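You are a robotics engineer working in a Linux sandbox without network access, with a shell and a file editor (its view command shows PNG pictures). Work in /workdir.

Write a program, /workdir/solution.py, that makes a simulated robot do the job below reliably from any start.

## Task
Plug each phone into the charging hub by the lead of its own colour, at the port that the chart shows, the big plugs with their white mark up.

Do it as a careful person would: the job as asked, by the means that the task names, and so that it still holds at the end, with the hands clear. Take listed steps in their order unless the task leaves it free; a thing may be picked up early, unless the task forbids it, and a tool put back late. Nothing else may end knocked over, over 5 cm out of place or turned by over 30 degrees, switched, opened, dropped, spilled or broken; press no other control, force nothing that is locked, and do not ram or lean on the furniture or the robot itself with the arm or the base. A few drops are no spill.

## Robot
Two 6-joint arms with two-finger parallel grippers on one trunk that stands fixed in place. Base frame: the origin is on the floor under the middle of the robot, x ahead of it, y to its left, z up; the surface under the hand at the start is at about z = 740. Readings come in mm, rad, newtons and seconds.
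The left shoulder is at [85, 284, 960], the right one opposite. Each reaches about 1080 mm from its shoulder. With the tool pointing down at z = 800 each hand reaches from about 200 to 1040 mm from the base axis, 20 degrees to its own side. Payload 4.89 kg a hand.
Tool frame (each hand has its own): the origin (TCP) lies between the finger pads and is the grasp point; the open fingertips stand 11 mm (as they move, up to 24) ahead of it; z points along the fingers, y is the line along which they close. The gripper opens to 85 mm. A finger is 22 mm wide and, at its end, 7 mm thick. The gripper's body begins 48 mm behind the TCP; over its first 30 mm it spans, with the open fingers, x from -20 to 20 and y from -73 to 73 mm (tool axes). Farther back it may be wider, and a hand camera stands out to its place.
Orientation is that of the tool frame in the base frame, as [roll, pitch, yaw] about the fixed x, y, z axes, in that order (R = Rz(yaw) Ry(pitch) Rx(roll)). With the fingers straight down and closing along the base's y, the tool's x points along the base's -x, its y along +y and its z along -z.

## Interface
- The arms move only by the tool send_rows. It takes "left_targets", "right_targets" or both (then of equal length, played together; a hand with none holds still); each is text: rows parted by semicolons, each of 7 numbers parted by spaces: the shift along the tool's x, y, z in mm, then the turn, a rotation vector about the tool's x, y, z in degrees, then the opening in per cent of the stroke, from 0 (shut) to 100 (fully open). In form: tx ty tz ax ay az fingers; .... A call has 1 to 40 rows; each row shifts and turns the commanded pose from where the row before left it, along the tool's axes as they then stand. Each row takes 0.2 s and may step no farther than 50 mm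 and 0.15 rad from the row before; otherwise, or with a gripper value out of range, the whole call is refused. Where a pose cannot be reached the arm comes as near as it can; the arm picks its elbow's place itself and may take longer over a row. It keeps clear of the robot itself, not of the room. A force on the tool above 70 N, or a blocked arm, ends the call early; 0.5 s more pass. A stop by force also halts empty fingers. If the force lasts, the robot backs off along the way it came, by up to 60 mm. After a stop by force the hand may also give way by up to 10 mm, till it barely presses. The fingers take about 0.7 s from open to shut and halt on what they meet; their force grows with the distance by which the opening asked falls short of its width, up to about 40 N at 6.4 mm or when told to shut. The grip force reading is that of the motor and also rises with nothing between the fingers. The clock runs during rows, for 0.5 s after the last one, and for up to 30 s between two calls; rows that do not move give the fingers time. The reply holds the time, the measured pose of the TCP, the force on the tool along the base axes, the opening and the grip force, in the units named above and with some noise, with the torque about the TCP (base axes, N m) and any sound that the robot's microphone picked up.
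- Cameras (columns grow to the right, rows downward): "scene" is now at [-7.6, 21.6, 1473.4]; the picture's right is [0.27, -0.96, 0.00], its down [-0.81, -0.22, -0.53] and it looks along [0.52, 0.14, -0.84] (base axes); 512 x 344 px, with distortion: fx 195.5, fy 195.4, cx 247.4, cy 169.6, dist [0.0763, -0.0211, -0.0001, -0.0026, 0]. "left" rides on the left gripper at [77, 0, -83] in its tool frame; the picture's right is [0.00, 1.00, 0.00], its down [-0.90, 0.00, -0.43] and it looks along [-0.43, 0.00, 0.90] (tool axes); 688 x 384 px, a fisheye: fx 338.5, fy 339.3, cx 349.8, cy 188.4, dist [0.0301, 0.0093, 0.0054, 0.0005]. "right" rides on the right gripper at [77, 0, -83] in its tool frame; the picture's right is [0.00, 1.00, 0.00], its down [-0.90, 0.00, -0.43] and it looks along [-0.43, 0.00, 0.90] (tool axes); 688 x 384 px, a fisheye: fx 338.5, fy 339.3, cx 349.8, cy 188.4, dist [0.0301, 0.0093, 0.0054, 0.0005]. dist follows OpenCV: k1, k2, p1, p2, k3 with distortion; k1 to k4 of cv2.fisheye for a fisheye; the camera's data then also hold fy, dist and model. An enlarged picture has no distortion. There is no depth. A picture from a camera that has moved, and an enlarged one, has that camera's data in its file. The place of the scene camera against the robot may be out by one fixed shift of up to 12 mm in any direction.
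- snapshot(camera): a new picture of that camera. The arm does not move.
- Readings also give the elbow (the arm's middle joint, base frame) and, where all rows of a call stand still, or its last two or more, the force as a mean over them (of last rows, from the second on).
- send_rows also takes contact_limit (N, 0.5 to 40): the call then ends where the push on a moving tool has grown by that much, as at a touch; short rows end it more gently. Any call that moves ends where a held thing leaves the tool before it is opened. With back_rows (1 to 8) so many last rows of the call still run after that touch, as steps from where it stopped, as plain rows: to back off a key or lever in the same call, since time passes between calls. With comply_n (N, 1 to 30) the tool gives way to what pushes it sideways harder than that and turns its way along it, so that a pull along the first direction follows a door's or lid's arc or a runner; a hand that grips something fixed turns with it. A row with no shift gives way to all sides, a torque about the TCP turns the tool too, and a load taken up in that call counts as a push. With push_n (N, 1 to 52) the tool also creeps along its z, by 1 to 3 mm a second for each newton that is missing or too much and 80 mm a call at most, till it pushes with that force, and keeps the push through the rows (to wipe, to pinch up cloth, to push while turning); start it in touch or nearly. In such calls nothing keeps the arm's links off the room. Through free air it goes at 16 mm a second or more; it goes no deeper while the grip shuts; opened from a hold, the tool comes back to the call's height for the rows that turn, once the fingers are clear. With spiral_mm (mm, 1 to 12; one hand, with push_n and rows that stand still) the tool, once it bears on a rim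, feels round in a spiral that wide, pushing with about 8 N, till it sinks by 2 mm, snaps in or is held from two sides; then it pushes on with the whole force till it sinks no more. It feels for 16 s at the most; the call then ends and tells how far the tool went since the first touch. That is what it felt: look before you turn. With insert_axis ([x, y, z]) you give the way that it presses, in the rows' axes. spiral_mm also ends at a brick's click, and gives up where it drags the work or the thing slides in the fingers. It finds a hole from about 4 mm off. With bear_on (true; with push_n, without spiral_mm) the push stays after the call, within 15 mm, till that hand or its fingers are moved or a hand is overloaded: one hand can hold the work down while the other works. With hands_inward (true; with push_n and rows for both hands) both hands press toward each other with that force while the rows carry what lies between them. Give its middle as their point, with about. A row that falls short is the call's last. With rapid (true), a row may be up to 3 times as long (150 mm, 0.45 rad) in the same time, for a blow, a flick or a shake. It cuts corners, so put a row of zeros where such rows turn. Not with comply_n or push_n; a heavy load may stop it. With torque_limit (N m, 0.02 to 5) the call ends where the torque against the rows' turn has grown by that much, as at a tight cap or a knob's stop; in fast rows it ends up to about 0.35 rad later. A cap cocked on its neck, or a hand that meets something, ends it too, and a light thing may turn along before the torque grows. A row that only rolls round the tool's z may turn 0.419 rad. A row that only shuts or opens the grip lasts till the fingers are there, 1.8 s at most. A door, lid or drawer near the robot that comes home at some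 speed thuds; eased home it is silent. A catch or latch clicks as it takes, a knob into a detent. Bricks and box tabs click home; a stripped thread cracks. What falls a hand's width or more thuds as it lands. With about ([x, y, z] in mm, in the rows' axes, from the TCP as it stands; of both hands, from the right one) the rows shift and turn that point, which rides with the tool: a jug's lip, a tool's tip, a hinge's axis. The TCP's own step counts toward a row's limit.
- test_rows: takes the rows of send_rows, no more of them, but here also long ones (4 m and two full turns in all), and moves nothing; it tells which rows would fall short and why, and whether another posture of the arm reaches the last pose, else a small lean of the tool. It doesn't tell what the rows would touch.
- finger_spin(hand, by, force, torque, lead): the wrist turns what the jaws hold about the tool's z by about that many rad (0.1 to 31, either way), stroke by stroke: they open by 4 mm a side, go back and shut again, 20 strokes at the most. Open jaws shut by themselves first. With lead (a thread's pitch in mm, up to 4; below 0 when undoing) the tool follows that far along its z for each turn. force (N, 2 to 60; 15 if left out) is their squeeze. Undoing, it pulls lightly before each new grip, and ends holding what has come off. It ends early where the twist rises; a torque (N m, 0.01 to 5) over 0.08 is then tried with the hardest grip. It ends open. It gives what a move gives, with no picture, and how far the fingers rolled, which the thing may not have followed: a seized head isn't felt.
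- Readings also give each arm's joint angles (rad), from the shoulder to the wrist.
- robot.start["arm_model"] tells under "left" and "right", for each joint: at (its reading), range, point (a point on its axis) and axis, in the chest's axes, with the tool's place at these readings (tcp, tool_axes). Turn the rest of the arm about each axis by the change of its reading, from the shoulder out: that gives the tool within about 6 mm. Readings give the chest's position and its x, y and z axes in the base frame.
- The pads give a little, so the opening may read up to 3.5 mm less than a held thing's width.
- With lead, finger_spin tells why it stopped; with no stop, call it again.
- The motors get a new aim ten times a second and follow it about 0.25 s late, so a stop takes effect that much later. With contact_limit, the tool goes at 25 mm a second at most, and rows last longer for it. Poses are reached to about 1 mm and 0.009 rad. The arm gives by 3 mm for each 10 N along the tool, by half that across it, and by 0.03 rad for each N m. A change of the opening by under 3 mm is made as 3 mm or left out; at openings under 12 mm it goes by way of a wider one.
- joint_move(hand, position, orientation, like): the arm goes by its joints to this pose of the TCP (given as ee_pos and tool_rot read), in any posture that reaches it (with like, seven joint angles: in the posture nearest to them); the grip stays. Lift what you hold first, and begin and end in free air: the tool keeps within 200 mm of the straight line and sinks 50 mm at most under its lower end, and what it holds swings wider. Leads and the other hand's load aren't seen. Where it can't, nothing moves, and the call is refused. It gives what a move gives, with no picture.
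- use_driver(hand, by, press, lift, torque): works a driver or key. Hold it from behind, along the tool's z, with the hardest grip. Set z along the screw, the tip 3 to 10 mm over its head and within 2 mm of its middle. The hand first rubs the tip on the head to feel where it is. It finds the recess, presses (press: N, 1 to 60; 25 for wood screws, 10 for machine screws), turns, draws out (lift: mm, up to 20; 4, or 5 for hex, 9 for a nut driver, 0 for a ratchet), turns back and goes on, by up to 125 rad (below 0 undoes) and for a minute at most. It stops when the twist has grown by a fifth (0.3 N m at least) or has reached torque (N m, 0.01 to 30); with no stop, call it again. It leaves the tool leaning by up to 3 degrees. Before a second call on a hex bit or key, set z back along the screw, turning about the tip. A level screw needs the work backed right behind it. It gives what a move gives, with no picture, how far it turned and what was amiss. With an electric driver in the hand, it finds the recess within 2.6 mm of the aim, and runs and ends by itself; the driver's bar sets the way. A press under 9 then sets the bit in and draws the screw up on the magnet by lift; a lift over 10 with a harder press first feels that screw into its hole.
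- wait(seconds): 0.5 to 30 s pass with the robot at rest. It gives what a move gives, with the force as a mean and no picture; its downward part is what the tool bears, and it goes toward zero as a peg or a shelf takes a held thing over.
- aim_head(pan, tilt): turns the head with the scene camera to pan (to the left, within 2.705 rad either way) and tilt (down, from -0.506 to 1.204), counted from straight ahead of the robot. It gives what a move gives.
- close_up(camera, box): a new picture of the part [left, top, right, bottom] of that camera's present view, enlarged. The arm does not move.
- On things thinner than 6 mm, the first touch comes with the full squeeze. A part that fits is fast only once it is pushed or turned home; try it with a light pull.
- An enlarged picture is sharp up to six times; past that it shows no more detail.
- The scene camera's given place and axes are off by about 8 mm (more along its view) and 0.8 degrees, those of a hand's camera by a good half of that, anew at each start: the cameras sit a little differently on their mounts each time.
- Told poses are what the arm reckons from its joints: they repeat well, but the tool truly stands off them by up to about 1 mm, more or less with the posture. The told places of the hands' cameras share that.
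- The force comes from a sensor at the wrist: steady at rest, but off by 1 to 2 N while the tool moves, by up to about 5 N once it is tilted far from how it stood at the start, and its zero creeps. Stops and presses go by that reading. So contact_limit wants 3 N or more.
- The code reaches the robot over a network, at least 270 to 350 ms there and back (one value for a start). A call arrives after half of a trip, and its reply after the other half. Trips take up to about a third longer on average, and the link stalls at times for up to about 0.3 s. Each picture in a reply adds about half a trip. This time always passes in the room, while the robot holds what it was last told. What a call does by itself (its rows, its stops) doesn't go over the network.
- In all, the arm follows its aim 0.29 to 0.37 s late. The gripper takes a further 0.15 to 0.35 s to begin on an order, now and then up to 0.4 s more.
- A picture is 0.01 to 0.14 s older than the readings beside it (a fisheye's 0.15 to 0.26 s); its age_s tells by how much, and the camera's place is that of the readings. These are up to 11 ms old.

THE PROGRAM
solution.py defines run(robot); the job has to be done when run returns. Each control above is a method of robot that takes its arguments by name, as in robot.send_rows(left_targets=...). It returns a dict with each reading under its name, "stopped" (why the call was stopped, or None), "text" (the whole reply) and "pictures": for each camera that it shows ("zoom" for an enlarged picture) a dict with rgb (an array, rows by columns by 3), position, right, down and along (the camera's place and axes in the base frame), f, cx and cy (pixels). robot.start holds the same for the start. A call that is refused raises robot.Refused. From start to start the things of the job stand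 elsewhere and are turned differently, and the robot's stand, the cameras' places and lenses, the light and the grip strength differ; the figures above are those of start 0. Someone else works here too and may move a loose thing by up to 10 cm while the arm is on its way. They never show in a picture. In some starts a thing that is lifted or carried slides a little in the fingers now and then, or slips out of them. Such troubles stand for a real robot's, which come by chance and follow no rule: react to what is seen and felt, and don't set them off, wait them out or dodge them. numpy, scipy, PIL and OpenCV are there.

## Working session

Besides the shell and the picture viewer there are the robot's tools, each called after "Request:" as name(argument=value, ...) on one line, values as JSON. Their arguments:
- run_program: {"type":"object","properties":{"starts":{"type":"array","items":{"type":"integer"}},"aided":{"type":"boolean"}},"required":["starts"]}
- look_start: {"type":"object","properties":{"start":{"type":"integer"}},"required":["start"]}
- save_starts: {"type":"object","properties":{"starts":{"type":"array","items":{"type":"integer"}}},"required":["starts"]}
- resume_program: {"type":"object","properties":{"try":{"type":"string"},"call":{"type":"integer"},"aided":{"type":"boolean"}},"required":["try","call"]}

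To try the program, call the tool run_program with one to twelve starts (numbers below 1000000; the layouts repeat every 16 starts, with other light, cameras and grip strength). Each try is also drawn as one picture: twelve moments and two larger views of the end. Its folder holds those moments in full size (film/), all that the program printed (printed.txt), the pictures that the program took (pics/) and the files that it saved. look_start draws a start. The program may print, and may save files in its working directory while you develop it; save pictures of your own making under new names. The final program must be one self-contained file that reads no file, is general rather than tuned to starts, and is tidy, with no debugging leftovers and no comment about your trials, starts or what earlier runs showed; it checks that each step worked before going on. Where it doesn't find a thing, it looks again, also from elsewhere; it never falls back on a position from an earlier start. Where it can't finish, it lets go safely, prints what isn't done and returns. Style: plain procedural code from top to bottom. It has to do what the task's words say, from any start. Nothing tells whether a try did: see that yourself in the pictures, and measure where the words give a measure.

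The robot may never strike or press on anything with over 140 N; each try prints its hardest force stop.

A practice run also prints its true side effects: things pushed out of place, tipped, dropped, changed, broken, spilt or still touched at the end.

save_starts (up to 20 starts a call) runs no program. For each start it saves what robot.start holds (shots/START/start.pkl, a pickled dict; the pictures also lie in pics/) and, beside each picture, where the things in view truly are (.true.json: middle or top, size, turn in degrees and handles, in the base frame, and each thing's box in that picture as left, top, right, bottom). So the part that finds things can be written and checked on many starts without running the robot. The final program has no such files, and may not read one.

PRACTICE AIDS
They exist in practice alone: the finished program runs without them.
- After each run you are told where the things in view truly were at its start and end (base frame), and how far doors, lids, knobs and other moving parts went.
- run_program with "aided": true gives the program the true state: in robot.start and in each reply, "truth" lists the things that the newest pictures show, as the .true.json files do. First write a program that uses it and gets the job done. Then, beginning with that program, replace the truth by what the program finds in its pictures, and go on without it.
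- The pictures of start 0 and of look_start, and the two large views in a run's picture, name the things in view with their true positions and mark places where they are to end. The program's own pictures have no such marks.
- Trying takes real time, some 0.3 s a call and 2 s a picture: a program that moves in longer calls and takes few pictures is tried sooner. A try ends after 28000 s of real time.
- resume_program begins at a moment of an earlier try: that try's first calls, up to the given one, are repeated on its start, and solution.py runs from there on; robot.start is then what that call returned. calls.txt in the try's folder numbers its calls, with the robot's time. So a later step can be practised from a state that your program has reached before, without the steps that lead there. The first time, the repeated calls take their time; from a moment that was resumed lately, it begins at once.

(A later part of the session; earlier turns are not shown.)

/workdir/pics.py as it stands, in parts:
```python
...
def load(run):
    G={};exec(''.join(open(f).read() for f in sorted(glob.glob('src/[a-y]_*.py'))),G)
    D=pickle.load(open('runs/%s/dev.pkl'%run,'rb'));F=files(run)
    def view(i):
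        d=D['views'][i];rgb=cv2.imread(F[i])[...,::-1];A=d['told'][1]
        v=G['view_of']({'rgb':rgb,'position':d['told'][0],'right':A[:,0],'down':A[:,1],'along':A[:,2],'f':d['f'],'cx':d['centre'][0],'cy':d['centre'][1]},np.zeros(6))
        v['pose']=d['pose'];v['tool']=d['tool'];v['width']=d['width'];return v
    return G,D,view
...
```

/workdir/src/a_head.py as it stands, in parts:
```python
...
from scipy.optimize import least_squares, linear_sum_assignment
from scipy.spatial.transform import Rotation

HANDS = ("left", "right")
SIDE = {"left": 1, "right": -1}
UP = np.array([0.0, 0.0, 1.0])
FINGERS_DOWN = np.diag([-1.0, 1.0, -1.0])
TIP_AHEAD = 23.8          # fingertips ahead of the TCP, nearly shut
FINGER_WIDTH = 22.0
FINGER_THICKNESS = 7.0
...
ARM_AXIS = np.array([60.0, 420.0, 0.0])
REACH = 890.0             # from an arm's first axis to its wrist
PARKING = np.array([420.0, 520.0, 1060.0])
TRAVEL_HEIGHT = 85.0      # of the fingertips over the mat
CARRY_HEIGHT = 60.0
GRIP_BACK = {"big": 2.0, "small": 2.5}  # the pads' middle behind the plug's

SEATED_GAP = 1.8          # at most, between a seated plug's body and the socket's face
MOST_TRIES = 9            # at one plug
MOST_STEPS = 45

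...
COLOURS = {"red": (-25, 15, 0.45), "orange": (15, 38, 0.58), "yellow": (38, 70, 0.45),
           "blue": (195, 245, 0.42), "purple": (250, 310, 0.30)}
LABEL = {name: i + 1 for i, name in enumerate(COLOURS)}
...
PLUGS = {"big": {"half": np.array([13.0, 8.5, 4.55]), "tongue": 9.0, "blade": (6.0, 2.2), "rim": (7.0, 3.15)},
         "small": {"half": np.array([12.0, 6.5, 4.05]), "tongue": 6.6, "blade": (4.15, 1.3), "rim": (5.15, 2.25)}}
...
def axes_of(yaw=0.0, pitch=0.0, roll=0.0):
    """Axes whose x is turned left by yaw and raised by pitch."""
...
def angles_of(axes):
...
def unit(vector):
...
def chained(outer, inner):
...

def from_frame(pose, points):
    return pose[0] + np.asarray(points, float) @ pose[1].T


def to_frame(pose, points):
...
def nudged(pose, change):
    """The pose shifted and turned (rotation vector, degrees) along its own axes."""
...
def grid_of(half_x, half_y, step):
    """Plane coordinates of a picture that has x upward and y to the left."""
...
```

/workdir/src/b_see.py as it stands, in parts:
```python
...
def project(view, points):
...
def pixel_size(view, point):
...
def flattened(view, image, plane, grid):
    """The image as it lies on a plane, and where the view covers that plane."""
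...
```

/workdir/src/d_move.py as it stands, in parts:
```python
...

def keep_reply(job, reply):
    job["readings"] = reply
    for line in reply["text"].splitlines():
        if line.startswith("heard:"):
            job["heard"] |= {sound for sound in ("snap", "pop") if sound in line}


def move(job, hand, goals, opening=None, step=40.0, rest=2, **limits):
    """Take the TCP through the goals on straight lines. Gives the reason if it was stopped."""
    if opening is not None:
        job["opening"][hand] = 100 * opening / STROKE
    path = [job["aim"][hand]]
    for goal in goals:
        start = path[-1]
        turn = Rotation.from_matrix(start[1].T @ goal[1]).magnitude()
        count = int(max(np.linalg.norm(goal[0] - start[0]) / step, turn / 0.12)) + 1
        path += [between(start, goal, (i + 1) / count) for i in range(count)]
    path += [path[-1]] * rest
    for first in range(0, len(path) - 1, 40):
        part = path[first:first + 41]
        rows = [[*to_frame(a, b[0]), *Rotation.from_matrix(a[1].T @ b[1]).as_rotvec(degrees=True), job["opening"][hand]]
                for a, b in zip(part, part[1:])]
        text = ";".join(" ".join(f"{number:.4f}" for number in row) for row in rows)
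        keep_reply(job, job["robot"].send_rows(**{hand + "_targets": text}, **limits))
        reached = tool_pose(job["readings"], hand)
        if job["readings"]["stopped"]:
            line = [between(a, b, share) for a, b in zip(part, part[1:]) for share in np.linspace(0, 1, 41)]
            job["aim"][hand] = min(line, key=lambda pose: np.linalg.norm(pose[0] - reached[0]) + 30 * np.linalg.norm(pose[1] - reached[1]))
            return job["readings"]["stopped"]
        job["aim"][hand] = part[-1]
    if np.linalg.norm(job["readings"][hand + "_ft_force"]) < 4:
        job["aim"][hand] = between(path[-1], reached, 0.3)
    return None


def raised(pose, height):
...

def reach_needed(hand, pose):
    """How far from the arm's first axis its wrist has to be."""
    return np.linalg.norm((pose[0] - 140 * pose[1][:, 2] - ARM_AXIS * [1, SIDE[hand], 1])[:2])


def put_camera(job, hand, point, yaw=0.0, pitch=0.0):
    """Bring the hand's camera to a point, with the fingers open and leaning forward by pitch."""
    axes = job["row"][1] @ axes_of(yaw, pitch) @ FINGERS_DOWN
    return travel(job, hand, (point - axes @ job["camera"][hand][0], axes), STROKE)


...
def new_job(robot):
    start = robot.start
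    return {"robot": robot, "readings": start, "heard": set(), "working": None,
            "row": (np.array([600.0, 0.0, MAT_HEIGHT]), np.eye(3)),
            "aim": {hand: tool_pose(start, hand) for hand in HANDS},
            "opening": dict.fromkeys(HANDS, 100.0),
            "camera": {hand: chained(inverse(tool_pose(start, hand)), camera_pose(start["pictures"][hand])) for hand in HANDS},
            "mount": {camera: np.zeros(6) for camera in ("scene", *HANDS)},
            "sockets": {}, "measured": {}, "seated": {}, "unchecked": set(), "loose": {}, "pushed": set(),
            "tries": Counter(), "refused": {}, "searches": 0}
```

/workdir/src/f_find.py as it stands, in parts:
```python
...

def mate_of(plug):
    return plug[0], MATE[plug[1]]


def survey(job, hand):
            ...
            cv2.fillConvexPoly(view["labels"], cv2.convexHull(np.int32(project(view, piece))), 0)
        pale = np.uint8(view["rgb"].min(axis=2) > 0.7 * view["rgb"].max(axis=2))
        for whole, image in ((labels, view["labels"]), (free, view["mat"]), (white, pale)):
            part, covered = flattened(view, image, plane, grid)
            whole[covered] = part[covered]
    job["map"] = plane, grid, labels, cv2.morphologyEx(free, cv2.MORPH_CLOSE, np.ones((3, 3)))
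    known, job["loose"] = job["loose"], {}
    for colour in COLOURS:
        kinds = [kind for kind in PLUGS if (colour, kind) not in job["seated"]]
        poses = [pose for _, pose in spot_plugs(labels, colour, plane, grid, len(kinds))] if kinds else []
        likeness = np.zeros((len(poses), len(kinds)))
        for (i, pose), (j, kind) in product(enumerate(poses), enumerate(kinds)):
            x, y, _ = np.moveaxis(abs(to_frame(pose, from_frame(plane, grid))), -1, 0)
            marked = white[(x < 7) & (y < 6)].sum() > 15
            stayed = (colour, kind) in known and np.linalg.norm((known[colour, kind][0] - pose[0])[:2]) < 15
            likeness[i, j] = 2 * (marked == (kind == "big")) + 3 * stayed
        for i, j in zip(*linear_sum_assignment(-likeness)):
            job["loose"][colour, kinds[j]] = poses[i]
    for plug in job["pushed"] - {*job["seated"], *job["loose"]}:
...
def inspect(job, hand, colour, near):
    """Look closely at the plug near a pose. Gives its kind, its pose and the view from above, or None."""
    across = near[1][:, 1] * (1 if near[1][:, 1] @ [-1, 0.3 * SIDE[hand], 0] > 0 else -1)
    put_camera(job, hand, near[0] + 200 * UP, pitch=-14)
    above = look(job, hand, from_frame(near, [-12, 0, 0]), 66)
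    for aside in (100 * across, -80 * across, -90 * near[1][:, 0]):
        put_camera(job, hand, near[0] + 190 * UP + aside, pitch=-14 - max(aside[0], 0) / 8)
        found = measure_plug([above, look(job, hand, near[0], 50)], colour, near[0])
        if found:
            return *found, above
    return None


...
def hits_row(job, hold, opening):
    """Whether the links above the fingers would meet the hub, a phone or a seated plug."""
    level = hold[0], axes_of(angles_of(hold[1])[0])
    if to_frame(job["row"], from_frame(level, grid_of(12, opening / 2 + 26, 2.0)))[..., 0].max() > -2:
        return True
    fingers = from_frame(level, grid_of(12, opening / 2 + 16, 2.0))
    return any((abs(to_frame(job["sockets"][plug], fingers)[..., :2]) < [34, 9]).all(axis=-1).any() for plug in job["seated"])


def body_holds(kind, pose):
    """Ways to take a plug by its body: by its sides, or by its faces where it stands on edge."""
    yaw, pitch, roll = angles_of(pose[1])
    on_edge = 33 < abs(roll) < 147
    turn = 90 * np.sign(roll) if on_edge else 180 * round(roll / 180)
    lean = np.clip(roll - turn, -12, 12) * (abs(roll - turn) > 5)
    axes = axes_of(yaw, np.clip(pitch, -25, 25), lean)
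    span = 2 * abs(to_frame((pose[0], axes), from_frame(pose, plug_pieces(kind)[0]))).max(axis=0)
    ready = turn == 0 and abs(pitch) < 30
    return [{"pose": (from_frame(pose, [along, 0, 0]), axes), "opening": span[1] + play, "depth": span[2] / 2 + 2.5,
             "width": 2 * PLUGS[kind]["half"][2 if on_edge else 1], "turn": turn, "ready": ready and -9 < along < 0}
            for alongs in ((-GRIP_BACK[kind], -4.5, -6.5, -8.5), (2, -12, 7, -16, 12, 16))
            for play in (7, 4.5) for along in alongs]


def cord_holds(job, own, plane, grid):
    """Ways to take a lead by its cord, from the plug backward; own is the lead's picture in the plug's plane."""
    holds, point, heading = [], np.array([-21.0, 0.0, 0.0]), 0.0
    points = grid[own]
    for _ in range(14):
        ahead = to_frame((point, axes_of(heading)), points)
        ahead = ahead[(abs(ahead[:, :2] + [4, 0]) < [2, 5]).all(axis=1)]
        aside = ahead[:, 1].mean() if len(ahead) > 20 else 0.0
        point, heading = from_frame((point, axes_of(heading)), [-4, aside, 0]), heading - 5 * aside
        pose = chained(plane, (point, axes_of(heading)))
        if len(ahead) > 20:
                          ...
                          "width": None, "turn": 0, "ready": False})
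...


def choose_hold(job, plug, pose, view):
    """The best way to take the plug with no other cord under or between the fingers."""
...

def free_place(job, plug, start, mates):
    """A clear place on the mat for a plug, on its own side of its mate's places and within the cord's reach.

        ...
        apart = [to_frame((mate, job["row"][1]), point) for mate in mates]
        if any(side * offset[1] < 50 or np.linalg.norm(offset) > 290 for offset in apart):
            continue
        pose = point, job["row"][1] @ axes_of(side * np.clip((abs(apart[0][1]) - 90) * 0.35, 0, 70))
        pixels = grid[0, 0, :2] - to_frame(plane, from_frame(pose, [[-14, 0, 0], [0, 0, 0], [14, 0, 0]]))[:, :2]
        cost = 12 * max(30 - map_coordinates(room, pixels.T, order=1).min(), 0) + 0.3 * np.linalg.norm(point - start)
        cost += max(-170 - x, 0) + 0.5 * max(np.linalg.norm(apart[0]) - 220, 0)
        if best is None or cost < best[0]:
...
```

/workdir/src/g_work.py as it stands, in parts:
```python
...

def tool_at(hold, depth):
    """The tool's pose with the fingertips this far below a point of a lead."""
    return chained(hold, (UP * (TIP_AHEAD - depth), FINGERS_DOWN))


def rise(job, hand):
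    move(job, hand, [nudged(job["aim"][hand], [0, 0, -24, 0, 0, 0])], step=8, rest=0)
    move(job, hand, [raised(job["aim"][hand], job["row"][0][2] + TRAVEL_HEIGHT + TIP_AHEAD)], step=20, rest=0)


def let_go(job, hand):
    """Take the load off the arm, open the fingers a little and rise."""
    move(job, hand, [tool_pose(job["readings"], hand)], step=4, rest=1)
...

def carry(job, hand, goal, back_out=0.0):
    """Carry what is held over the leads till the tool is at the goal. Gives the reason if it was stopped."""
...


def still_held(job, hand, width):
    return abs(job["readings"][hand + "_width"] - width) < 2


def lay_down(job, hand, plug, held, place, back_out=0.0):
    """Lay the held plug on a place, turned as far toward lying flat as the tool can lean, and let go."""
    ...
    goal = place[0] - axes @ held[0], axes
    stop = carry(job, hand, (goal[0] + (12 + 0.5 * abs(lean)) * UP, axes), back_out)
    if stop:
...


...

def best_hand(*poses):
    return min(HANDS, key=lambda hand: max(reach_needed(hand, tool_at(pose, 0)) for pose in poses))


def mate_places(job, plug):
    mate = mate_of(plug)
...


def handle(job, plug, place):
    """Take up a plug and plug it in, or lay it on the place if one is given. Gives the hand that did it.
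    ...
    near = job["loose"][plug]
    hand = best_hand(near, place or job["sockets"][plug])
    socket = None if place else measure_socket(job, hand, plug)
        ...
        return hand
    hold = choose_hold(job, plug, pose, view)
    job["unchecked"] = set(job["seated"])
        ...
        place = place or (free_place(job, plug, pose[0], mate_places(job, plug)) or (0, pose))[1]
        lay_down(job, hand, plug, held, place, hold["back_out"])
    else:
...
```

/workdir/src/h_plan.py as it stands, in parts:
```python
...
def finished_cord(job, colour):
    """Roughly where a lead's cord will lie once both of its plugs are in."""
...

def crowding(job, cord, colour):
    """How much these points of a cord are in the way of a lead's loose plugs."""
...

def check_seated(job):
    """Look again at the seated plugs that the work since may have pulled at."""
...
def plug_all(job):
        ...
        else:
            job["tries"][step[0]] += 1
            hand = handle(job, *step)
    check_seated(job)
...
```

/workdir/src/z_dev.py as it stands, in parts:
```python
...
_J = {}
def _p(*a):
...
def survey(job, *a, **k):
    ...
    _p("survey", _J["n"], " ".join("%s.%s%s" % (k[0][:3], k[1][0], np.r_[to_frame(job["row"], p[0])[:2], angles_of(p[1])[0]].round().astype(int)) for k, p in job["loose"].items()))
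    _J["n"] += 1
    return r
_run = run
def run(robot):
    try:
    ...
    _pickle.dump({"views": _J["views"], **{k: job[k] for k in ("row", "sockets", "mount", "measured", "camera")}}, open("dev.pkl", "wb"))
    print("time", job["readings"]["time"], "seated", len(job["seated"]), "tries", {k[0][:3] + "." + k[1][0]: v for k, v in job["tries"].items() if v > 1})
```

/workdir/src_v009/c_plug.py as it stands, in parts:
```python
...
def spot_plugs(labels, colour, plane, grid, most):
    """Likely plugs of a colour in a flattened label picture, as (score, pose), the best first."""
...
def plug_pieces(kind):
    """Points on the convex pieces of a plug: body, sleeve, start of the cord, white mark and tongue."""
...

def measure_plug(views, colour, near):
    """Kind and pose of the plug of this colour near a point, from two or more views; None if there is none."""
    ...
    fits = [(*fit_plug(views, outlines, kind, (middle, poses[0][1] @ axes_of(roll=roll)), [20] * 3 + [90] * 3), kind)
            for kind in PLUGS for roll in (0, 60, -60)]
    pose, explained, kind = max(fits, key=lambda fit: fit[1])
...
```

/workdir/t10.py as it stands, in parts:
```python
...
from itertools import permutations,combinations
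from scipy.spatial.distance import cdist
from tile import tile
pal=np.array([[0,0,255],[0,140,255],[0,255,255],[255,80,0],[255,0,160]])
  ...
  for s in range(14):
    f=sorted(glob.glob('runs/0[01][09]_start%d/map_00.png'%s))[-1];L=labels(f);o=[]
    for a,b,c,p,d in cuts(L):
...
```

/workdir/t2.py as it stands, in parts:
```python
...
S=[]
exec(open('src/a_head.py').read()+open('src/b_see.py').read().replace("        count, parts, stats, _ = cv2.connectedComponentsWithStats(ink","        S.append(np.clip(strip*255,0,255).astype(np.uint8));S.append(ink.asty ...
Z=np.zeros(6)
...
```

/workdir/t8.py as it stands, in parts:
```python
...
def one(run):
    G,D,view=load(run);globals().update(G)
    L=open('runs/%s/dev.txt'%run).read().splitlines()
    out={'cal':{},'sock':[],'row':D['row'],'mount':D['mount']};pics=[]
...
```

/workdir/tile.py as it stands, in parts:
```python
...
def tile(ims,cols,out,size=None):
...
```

View /workdir/v/a.png

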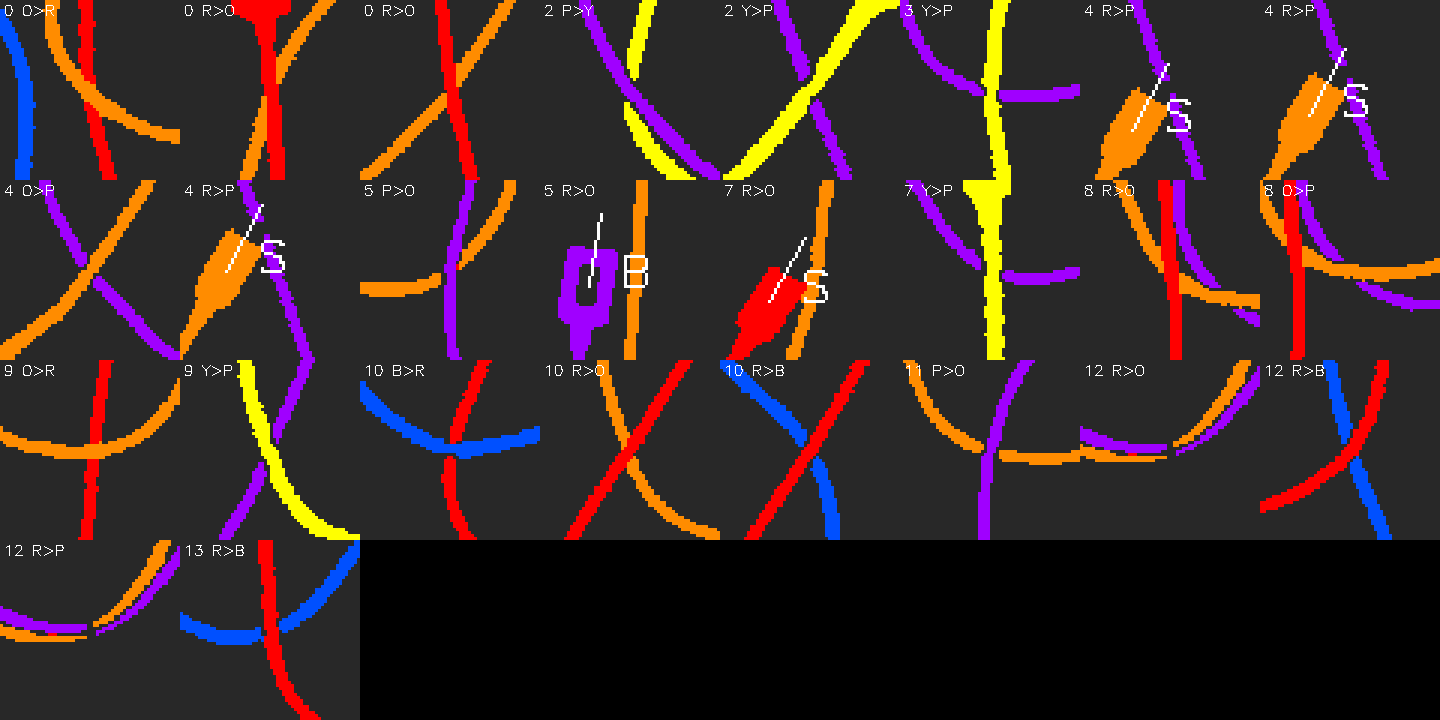

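```bash
cd /workdir && python3 - <<'EOF'
def sub(f,a,b):
    s=open(f).read(); assert s.count(a)==1,(f,a,s.count(a)); open(f,'w').write(s.replace(a,b))
def between(f,a,b,new):
    s=open(f).read(); i=s.index(a); j=s.index(b,i) if b else len(s); open(f,'w').write(s[:i]+new+s[j:])

# ---- head
sub('src/a_head.py','from scipy.spatial.transform','from scipy.spatial.distance import cdist\nfrom scipy.spatial.transform')
sub('src/a_head.py','REACH = 890.0             # from an arm\'s first axis to its wrist\n','REACH = (310.0, 880.0)    # least and most, from an arm\'s first axis\nTRUNK_CLEARANCE = 270.0\n')
sub('src/a_head.py','CARRY_HEIGHT = 60.0\n','CARRY_HEIGHT = 60.0\nDRAW_HEIGHT = 12.0\n')
sub('src/a_head.py','MOST_STEPS = 45','MOST_DRAWS = 3\nMOST_STEPS = 60')
sub('src/a_head.py','def from_frame(','''def level(pose):
    return pose[0], axes_of(angles_of(pose[1])[0])


def from_frame(''')

# ---- move
between('src/d_move.py','def reach_needed','def put_camera','''def strain(hand, point):
    """How near the arm comes to the ends of its reach with the hand over a point; above 1 is out of reach."""
    radius = np.linalg.norm((point - ARM_AXIS * [1, SIDE[hand], 1])[:2])
    return max(REACH[0] / radius, radius / REACH[1], TRUNK_CLEARANCE / max(point[0], 1))


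def in_reach(*points):
    return any(all(strain(hand, point) < 1 for point in points) for hand in HANDS)


def best_hand(job, *poses):
    """The hand that is best placed to hold a plug in these poses, one after the other."""
    hands = sorted(HANDS, key=lambda hand: sorted((strain(hand, pose[0]) for pose in poses), reverse=True))
    for hand in hands:
        path = [job["aim"][hand], (poses[0][0] + 150 * UP, FINGERS_DOWN), *(tool_at(level(pose), 0) for pose in poses)]
        if "fall short" not in job["robot"].test_rows(**{hand + "_targets": rows_text(path, 100)})["text"]:
            return hand
    return hands[0]


''')
sub('src/d_move.py','''def keep_reply(''','''def tool_at(hold, depth):
    """The tool's pose with the fingertips this far below a point of a lead."""
    return chained(hold, (UP * (TIP_AHEAD - depth), FINGERS_DOWN))


def rows_text(path, opening):
    rows = [[*to_frame(a, b[0]), *Rotation.from_matrix(a[1].T @ b[1]).as_rotvec(degrees=True), opening]
            for a, b in zip(path, path[1:])]
    return ";".join(" ".join(f"{number:.4f}" for number in row) for row in rows)


def keep_reply(''')
between('src/d_move.py','        rows = [[*to_frame(a, b[0]), *Rotation.from_matrix(a[1].T @ b[1]).as_rotvec(degrees=True), job','        reached =',
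'''        keep_reply(job, job["robot"].send_rows(**{hand + "_targets": rows_text(part, job["opening"][hand])}, **limits))
''')
sub('src/d_move.py','"tries": Counter(), "refused": {},','"tries": Counter(), "draws": Counter(), "refused": {}, "missed": [],')

# ---- plug
sub('src/c_plug.py','def measure_plug(views, colour, near):','def measure_plug(views, colour, kinds, near):')
sub('src/c_plug.py','for kind in PLUGS for roll in (0, 60, -60)]','for kind in kinds for roll in (0, 60, -60)]')
open('src/c_plug.py','a').write('''
# ---------------------------------------------------------------- cords

def follow_cord(points, area, plug_pose, length):
    """Poses on a cord, every 4 mm from its plug's sleeve on and with x toward the plug, and whether it shows there.

    The points are where the cord's colour shows; each stands for this area.
    """
    pose, strand = nudged(level(plug_pose), [-21, 0, 0, 0, 0, 0]), []
    for _ in range(21, length, 4):
        ahead = to_frame(pose, points)
        ahead = ahead[(abs(ahead[:, :2] + [4, 0]) < [2, 5]).all(axis=1)]
        shows = len(ahead) * area > 5
        aside = ahead[:, 1].mean() if shows else 0.0
        pose = nudged(pose, [-4, aside, 0, 0, 0, -5 * aside])
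        strand.append((pose, shows))
    return strand


def cord_crossings(labels, points):
    """Where one cord cuts through the picture of another, as (upper colour, lower colour, point)."""
    crossings = []
    for lower in COLOURS:
        count, parts, stats, _ = cv2.connectedComponentsWithStats(np.uint8(labels == LABEL[lower]))
        pieces = [np.argwhere(parts == part) for part in range(1, count) if stats[part, 4] > 25]
        for one, other in combinations(pieces, 2):
            gaps = cdist(one, other)
            ends = np.unravel_index(gaps.argmin(), gaps.shape)
            line = tuple(np.int32(np.linspace(one[ends[0]], other[ends[1]], 20).round()).T)
            crossings += [(upper, lower, points[line].mean(axis=0)) for upper in COLOURS
                          if upper != lower and gaps.min() < 40 and (labels[line] == LABEL[upper]).sum() > 6]
    return crossings
''')

# ---- find
sub('src/f_find.py','''def mate_of(plug):''','''def loose_kinds(job, colour):
    return [kind for kind in PLUGS if (colour, kind) not in job["seated"]]


def mate_of(plug):''')
between('src/f_find.py','''        kinds = [kind for kind in PLUGS if (colour, kind) not in job["seated"]]
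        poses''','        likeness = np.zeros','''        kinds = loose_kinds(job, colour)
        spots = spot_plugs(labels, colour, plane, grid, len(kinds) + 2) if kinds else []
        spots.sort(key=lambda spot: 0.2 * sum(np.linalg.norm(spot[1][0] - miss) < 15 for miss in job["missed"]) - spot[0])
        poses = [pose for _, pose in spots[:len(kinds)]]
''')
sub('src/f_find.py','''    """Look closely at the plug near a pose. Gives its kind, its pose and the view from above, or None."""''','''    """Look closely at the plug near a pose. Gives its kind, its pose and a wider view from above, or None."""''')
sub('src/f_find.py','''    above = look(job, hand, from_frame(near, [-12, 0, 0]), 66)
''','''    above, around = look(job, hand, near[0], 50), look(job, hand, from_frame(near, [-45, 0, 0]), 115)
''')
sub('src/f_find.py','colour, near[0])\n        if found:\n            return *found, above\n','colour, loose_kinds(job, colour), near[0])\n        if found:\n            return *found, around\n    job["missed"].append(near[0])\n')
sub('src/f_find.py','''    level = hold[0], axes_of(angles_of(hold[1])[0])
    if to_frame(job["row"], from_frame(level, ''','''    if to_frame(job["row"], from_frame(level(hold), ''')
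sub('src/f_find.py','fingers = from_frame(level, ','fingers = from_frame(level(hold), ')
sub('src/f_find.py','''"turn": turn, "ready": ready and -9 < along < 0}''','''"turn": turn, "back": -along, "ready": ready and -9 < along < 0}''')
between('src/f_find.py','def cord_holds','def free_place','''def choose_hold(job, plug, pose, view, behind):
    """The best way to take the plug: no other cord under or between the fingers, and this far back if it can be."""
    colour, kind = plug
    size = pixel_size(view, pose[0])
    itself = np.zeros_like(view["labels"])
    for piece in plug_pieces(kind)[:2]:
        cv2.fillConvexPoly(itself, cv2.convexHull(np.int32(project(view, from_frame(pose, piece)))), 1)
    itself = cv2.dilate(itself, np.ones((2 * int(1.5 / size) + 1,) * 2)) & (view["labels"] == LABEL[colour])
    grid = grid_of(100, 100, 0.5) - [55, 0, 0]
    labels, _ = flattened(view, np.where(itself, 0, view["labels"]).astype(np.uint8), level(pose), grid)
    points, own = from_frame(level(pose), grid[labels > 0]), labels[labels > 0] == LABEL[colour]
    strand = follow_cord(points[own], 0.25, pose, 160)
    on_strand = cdist(points, [from_frame(level(pose), [-21, 0, 0])] + [place[0] for place, _ in strand]).min(axis=1) < 5
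    others = points[~(own & on_strand)]
    holds = body_holds(kind, pose)
    holds += [{"pose": place, "opening": 14.0, "depth": to_frame(job["row"], place[0])[2] + 3, "width": None, "turn": 0,
               "back": 25 + 4 * i, "ready": False} for i, (place, shows) in enumerate(strand[:-4]) if shows]
    ahead, aside, _ = to_frame(level(pose), others).T
    tip = PLUGS[kind]["half"][0] + PLUGS[kind]["tongue"]
    for hold in holds:
        x, y, _ = to_frame(level(hold["pose"]), others).T
        covered = (abs(x) < FINGER_WIDTH / 2 + 1) & (abs(y) < hold["opening"] / 2 + FINGER_THICKNESS + 0.5)
        refusals = sum(np.linalg.norm(hold["pose"][0] - spot) < 5 for spot in job["refused"].get(plug, []))
        hold["cost"] = (max(covered.sum() / 4 - 6, 0) + 40 * refusals + 30 * (hold["back"] < behind)
                        + 0.2 * max(hold["back"] - max(behind, 60), 0)
                        + 1000 * (hits_row(job, hold["pose"], hold["opening"]) or not in_reach(hold["pose"][0])))
        over = (x > 0) & (ahead < tip + 4) & (abs(aside) < PLUGS[kind]["half"][1] + 3)
        hold["back_out"] = min(tip + 12 - ahead[over].min(), 70) if over.sum() > 20 else 0.0
    return min(holds, key=lambda hold: hold["cost"])


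def room_at(job, room, pose):
    """The least value that a map has along a plug in this pose."""
    plane, grid = job["map"][:2]
    pixels = grid[0, 0, :2] - to_frame(plane, from_frame(pose, [[-14, 0, 0], [0, 0, 0], [14, 0, 0]]))[:, :2]
    return map_coordinates(room, pixels.T, order=1).min()


''')
between('src/f_find.py','        pixels = grid[0, 0, :2] - to_frame(plane, from_frame(pose, [[-14, 0, 0], [0, 0, 0], [14, 0, 0]]))[:, :2]\n        cost','        cost += max(-170','''        cost = 12 * max(30 - room_at(job, room, pose), 0) + 0.3 * np.linalg.norm(point - start)
''')
sub('src/f_find.py','''        if any(side * offset[1] < 50 or np.linalg.norm(offset) > 290 for offset in apart):''','''        if any(side * offset[1] < 50 or np.linalg.norm(offset) > 290 for offset in apart) or not in_reach(start, point):''')

# ---- work
between('src/g_work.py','def tool_at','def rise','')
between('src/g_work.py','def carry','def still_held','''def carry(job, hand, goal, back_out, height=CARRY_HEIGHT):
    """Carry what is held over the leads till the tool is at the goal. Gives the reason if it was stopped.

    A plug that lies under a cord is first drawn out backward.
    """
    height += job["row"][0][2] + TIP_AHEAD
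    start = job["aim"][hand]
    back = start[0] + 1.5 * UP + back_out * unit(start[1][:, 0] * [1, 1, 0]), start[1]
    return move(job, hand, [back, raised(back, height), raised(goal, height), goal], step=20, contact_limit=8)


''')
sub('src/g_work.py','def lay_down(job, hand, plug, held, place, back_out=0.0):','def lay_down(job, hand, plug, held, place, back_out, height):')
sub('src/g_work.py','(goal[0] + (12 + 0.5 * abs(lean)) * UP, axes), back_out)','(goal[0] + (9 + 0.5 * abs(lean)) * UP, axes), back_out, height)')
between('src/g_work.py','def best_hand','def mate_places','')
sub('src/g_work.py','def handle(job, plug, place):','def handle(job, plug, place=None, height=CARRY_HEIGHT, behind=-np.inf):')
sub('src/g_work.py','hand = best_hand(near, place','hand = best_hand(job, near, place')
sub('src/g_work.py','hold = choose_hold(job, plug, pose, view)','hold = choose_hold(job, plug, pose, view, behind)')
sub('src/g_work.py','lay_down(job, hand, plug, held, place, hold["back_out"])','lay_down(job, hand, plug, held, place, hold["back_out"] * (height > DRAW_HEIGHT), height)')

# ---- plan
between('src/h_plan.py','def crowding','def check_seated','''def covered_by(job, cord, pose, margin):
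    """Whether a plug in this pose would lie under a finished cord, or between it and the sockets."""
    ahead, aside, _ = to_frame((pose[0], job["row"][1]), cord).T
    return bool(((ahead < 13 + margin) & (abs(aside) < 15 + margin / 2)).any())


def way_back(job, plug):
    """Poses, 4 mm apart, for drawing a plug back along its own cord and on away from the sockets; and the cord's points."""
    plane, grid, labels, _ = job["map"]
    pose = job["loose"][plug]
    strand = [nudged(pose, [-back, 0, 0, 0, 0, 0]) for back in range(0, 21, 4)]
    strand += [place for place, _ in follow_cord(from_frame(plane, grid[labels == LABEL[plug[0]]]), 1.0, pose, 215)]
    way = [pose]
    for place in strand[1:]:
        if angles_of(job["row"][1].T @ place[1])[0] ** 2 > 55 ** 2 and len(way) > 15:
            break
        way.append(place)
    while len(way) < len(strand):
        heading = angles_of(job["row"][1].T @ way[-1][1])[0]
        way.append(nudged(way[-1], [-4, 0, 0, 0, 0, -0.12 * heading]))
    return way, np.array([place[0] for place in strand])


def crossed_at(strand, point):
    """Which point of a strand a crossing lies at, or None."""
    gaps = np.linalg.norm(strand - point, axis=1)
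    return int(gaps.argmin()) if gaps.min() < 10 else None


def draw_plan(job, plug, crossings):
    """How a plug can be drawn back, and for each lead how many steps of that way it has to go before that lead is done.

    It has to leave the ground that the lead's cord will close in, and get off that lead if it lies on it.
    Before its own lead is done, it has to come out from under the finished cords.
    """
    way, strand = way_back(job, plug)
    need, under = dict.fromkeys(COLOURS, 0), []
    for upper, lower, point in crossings:
        at = crossed_at(strand, point) if plug[0] in (upper, lower) else None
        if at is not None and plug[0] == lower:
            under.append(at)
        if at is not None and (plug[0] == upper or at > 3 and len(loose_kinds(job, upper)) < 2):
            need[lower] = max(need[lower], at + 9)
    for colour in COLOURS:
        cord = finished_cord(job, colour) if colour != plug[0] and (colour, "small") in job["sockets"] else None
        if cord is not None and covered_by(job, cord, way[0], 0):
            need[colour] = max(need[colour], 1 + max(i for i, pose in enumerate(way) if covered_by(job, cord, pose, 16)))
    farthest = sum(in_reach(way[0][0], pose[0]) for pose in way) - 1 if job["draws"][plug] < MOST_DRAWS else 0
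    return {"way": way, "need": need, "under": under, "farthest": farthest}


def order_cost(job, order, plans, nearness):
    """How much trouble it will be to do the leads in this order."""
    cost = sum(nearness[pair] for pair in combinations(order, 2))
    for plug, plan in plans.items():
        needs = [plan["need"][colour] for colour in (order[:order.index(plug[0]) + 1] if plug[0] in order else order)]
        steps = max([need for need in needs if need <= plan["farthest"]], default=0)
        cost += 60 * (steps > 0) + 4 * steps + 60 * any(at < steps for at in plan["under"])
        cost += 400 * sum(need > plan["farthest"] for need in needs)
    for place, colour in enumerate(order):
        setbacks = max(job["tries"][colour, kind] for kind in loose_kinds(job, colour)) // 3
        cost += place * (1000 * (len(loose_kinds(job, colour)) == 1) - 1200 * setbacks)
    return cost


def next_draw(job, order, plans):
    """A plug that has to be drawn back before the first lead of the order is done, and how; or None."""
    plane, grid, labels, _ = job["map"]
    due = [plug for plug, plan in plans.items() if 0 < plan["need"][order[0]] <= plan["farthest"]]
    if not due:
        return None
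    plug = min(due, key=lambda plug: sum(at < plans[plug]["need"][order[0]] for at in plans[plug]["under"]))
    plan = plans[plug]
    earlier = order[:order.index(plug[0]) + 1] if plug[0] in order else order
    least = max(plan["need"][colour] for colour in earlier if plan["need"][colour] <= plan["farthest"])
    room = cv2.distanceTransform(np.uint8((labels == 0) | (labels == LABEL[plug[0]])), cv2.DIST_L2, 5)
    steps = min(range(least, plan["farthest"] + 1), key=lambda i: i + 2 * max(14 - room_at(job, room, plan["way"][i]), 0))
    behind = max([4 * at + 15 for at in plan["under"] if 3 < at < least], default=-np.inf)
    return plug, plan["way"][steps], DRAW_HEIGHT, behind


def opens_cord(job, plug):
    """Whether the cord will pass the plug's mate on the proper side when the plug goes into its socket first.

    Crossing it over would twist the cord and roll the mate.
    """
    side = 1 if plug[1] == "big" else -1
    mate = job["loose"][mate_of(plug)]
    start, end = from_frame(job["sockets"][plug], [-70, 0, 0]), from_frame(mate, [-100, 70 * side, 0])
    return side * np.cross(unit((end - start) * [1, 1, 0]), mate[0] - start)[2] > 22


def next_of_lead(job, colour):
    """The plug of a lead to move next, and where to lay it if not into its socket."""
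    plugs = [(colour, kind) for kind in PLUGS if (colour, kind) in job["loose"]]
    if len(plugs) == 1:
        return plugs[0],
    big, small = plugs
    crossed = to_frame(job["sockets"][big], job["sockets"][small][0])[1] > 0
    for plug in sorted(plugs if crossed else plugs[::-1], key=lambda plug: job["tries"][plug] // 3):
        if opens_cord(job, plug) and (plug == big or not crossed or job["tries"][big] > 2):
            return plug,
    places = {plug: free_place(job, plug, job["loose"][plug][0], [job["loose"][mate_of(plug)][0], job["sockets"][mate_of(plug)][0]])
              for plug in plugs}
    costs = {plug: place[0] + 100 * job["tries"][plug] + 200 * (plug == big) for plug, place in places.items() if place}
    if not costs:
        return big,
    plug = min(costs, key=costs.get)
    return plug, places[plug][1]


def next_step(job):
    """What to do next, as the arguments for handle; None if no plug is left to try.

    The leads are done from the top of the heap down, each with nothing lying on it and no plug in its way.
    """
    plane, grid, labels, _ = job["map"]
    colours = [colour for colour in COLOURS if (colour, "small") in job["sockets"]
               and any(plug[0] == colour for plug in job["loose"])
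               and all(job["tries"][colour, kind] < MOST_TRIES for kind in loose_kinds(job, colour))]
    if not colours:
        return None
    crossings = cord_crossings(labels, from_frame(plane, grid))
    plans = {plug: draw_plan(job, plug, crossings) for plug in job["loose"]}
    nearness = Counter()
    for (plug, pose), later in product(job["loose"].items(), colours):
        gaps = np.linalg.norm(from_frame(plane, grid[labels == LABEL[later]]) - pose[0], axis=1)
        nearness[plug[0], later] += 80 / (1 + (gaps.min(initial=1000) / 20) ** 6)
    order = min(permutations(colours), key=lambda order: order_cost(job, order, plans, nearness))
    return next_draw(job, order, plans) or next_of_lead(job, order[0])


''')
sub('src/h_plan.py','''            job["tries"][step[0]] += 1
''','''            job["draws" if len(step) > 2 else "tries"][step[0]] += 1
''')
sub('src/z_dev.py','''_run = run
''','''_next_draw = next_draw
def next_draw(job, order, plans):
    _p("plan", "".join(c[0] for c in order), " ".join("%s%s:%s/%d%s" % (k[0][0], k[1][0], ",".join(c[0] + str(n) for c, n in v["need"].items() if n), v["farthest"], v["under"] or "") for k, v in plans.items() if any(v["need"].values())))
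    return _next_draw(job, order, plans)
_run = run
''')
sub('src/z_dev.py','''    _J["n"] += 1
''','''    _pickle.dump({k: job[k] for k in ("row", "sockets", "map", "loose", "seated", "tries", "draws") if k != "map"} | {"map": (plane, None, *job["map"][2:])}, open("state_%02d.pkl" % _J["n"], "wb"))
    _J["n"] += 1
''')
sub('src/z_dev.py','if v > 1})','if v > 1}, "draws", sum(job["draws"].values()))')
EOF
./build.sh; cat > t11.py <<'EOF'
import glob,pickle,cv2,numpy as np,re,sys
from t10 import labels as L_,pal
from tile import tile
exec(''.join(open(f).read() for f in sorted(glob.glob('src/[a-y]_*.py'))))
from pics import load
ims=[]
class R:
    pass
for s in range(14):
    run=sorted(glob.glob('runs/0[01][09]_start%d'%s))[-1].split('/')[1]
    G,D,view=load(run)
    L=open('runs/%s/dev.txt'%run).read().splitlines();k=[i for i,l in enumerate(L) if ' survey 0' in l][0]
    pics=[int(l.split()[-1]) for l in L[k-3:k]]
    it=iter(pics)
    put_camera=lambda *a,**k:None
    look=lambda *a,**k:view(next(it))
    job={'row':D['row'],'sockets':D['sockets'],'seated':{},'loose':{},'searches':0,'missed':[],'pushed':set(),'tries':Counter(),'draws':Counter()}
    survey(job,'right')
    plane,grid,lab,_=job['map']
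    im=np.uint8(np.r_[[[40,40,40]],pal])[lab]
    px=lambda p:tuple(int(v) for v in (grid[0,0,:2]-to_frame(plane,p)[:2])[::-1])
    _nd=next_draw
    def next_draw(job,order,plans,_nd=_nd):
        global txt
        txt="".join(c[0] for c in order)
        for k,v in plans.items():
            n=max(v['need'][c] for c in order[:order.index(k[0])+1])
            if n: 
                cv2.arrowedLine(im,px(v['way'][0][0]),px(v['way'][min(n,len(v['way'])-1)][0]),(255,255,255) if n<=v['farthest'] else (120,120,120),2)
        for p in finished_cord(job,order[0]): cv2.circle(im,px(p),1,(160,160,160))
        return _nd(job,order,plans)
    import time;t=time.time();st=next_step(job);next_draw=_nd
    if len(st)>1: cv2.circle(im,px(st[1][0]),12,(0,255,0),2)
    cv2.putText(im,'%d %s %s %s %.1fs'%(s,txt,st[0],st[2:],time.time()-t),(5,370),0,.9,(255,255,255),2);ims.append(im)
tile(ims,3,'v/a.png',640)
EOF
python3 t11.py
```

```text
1433 solution.py
```

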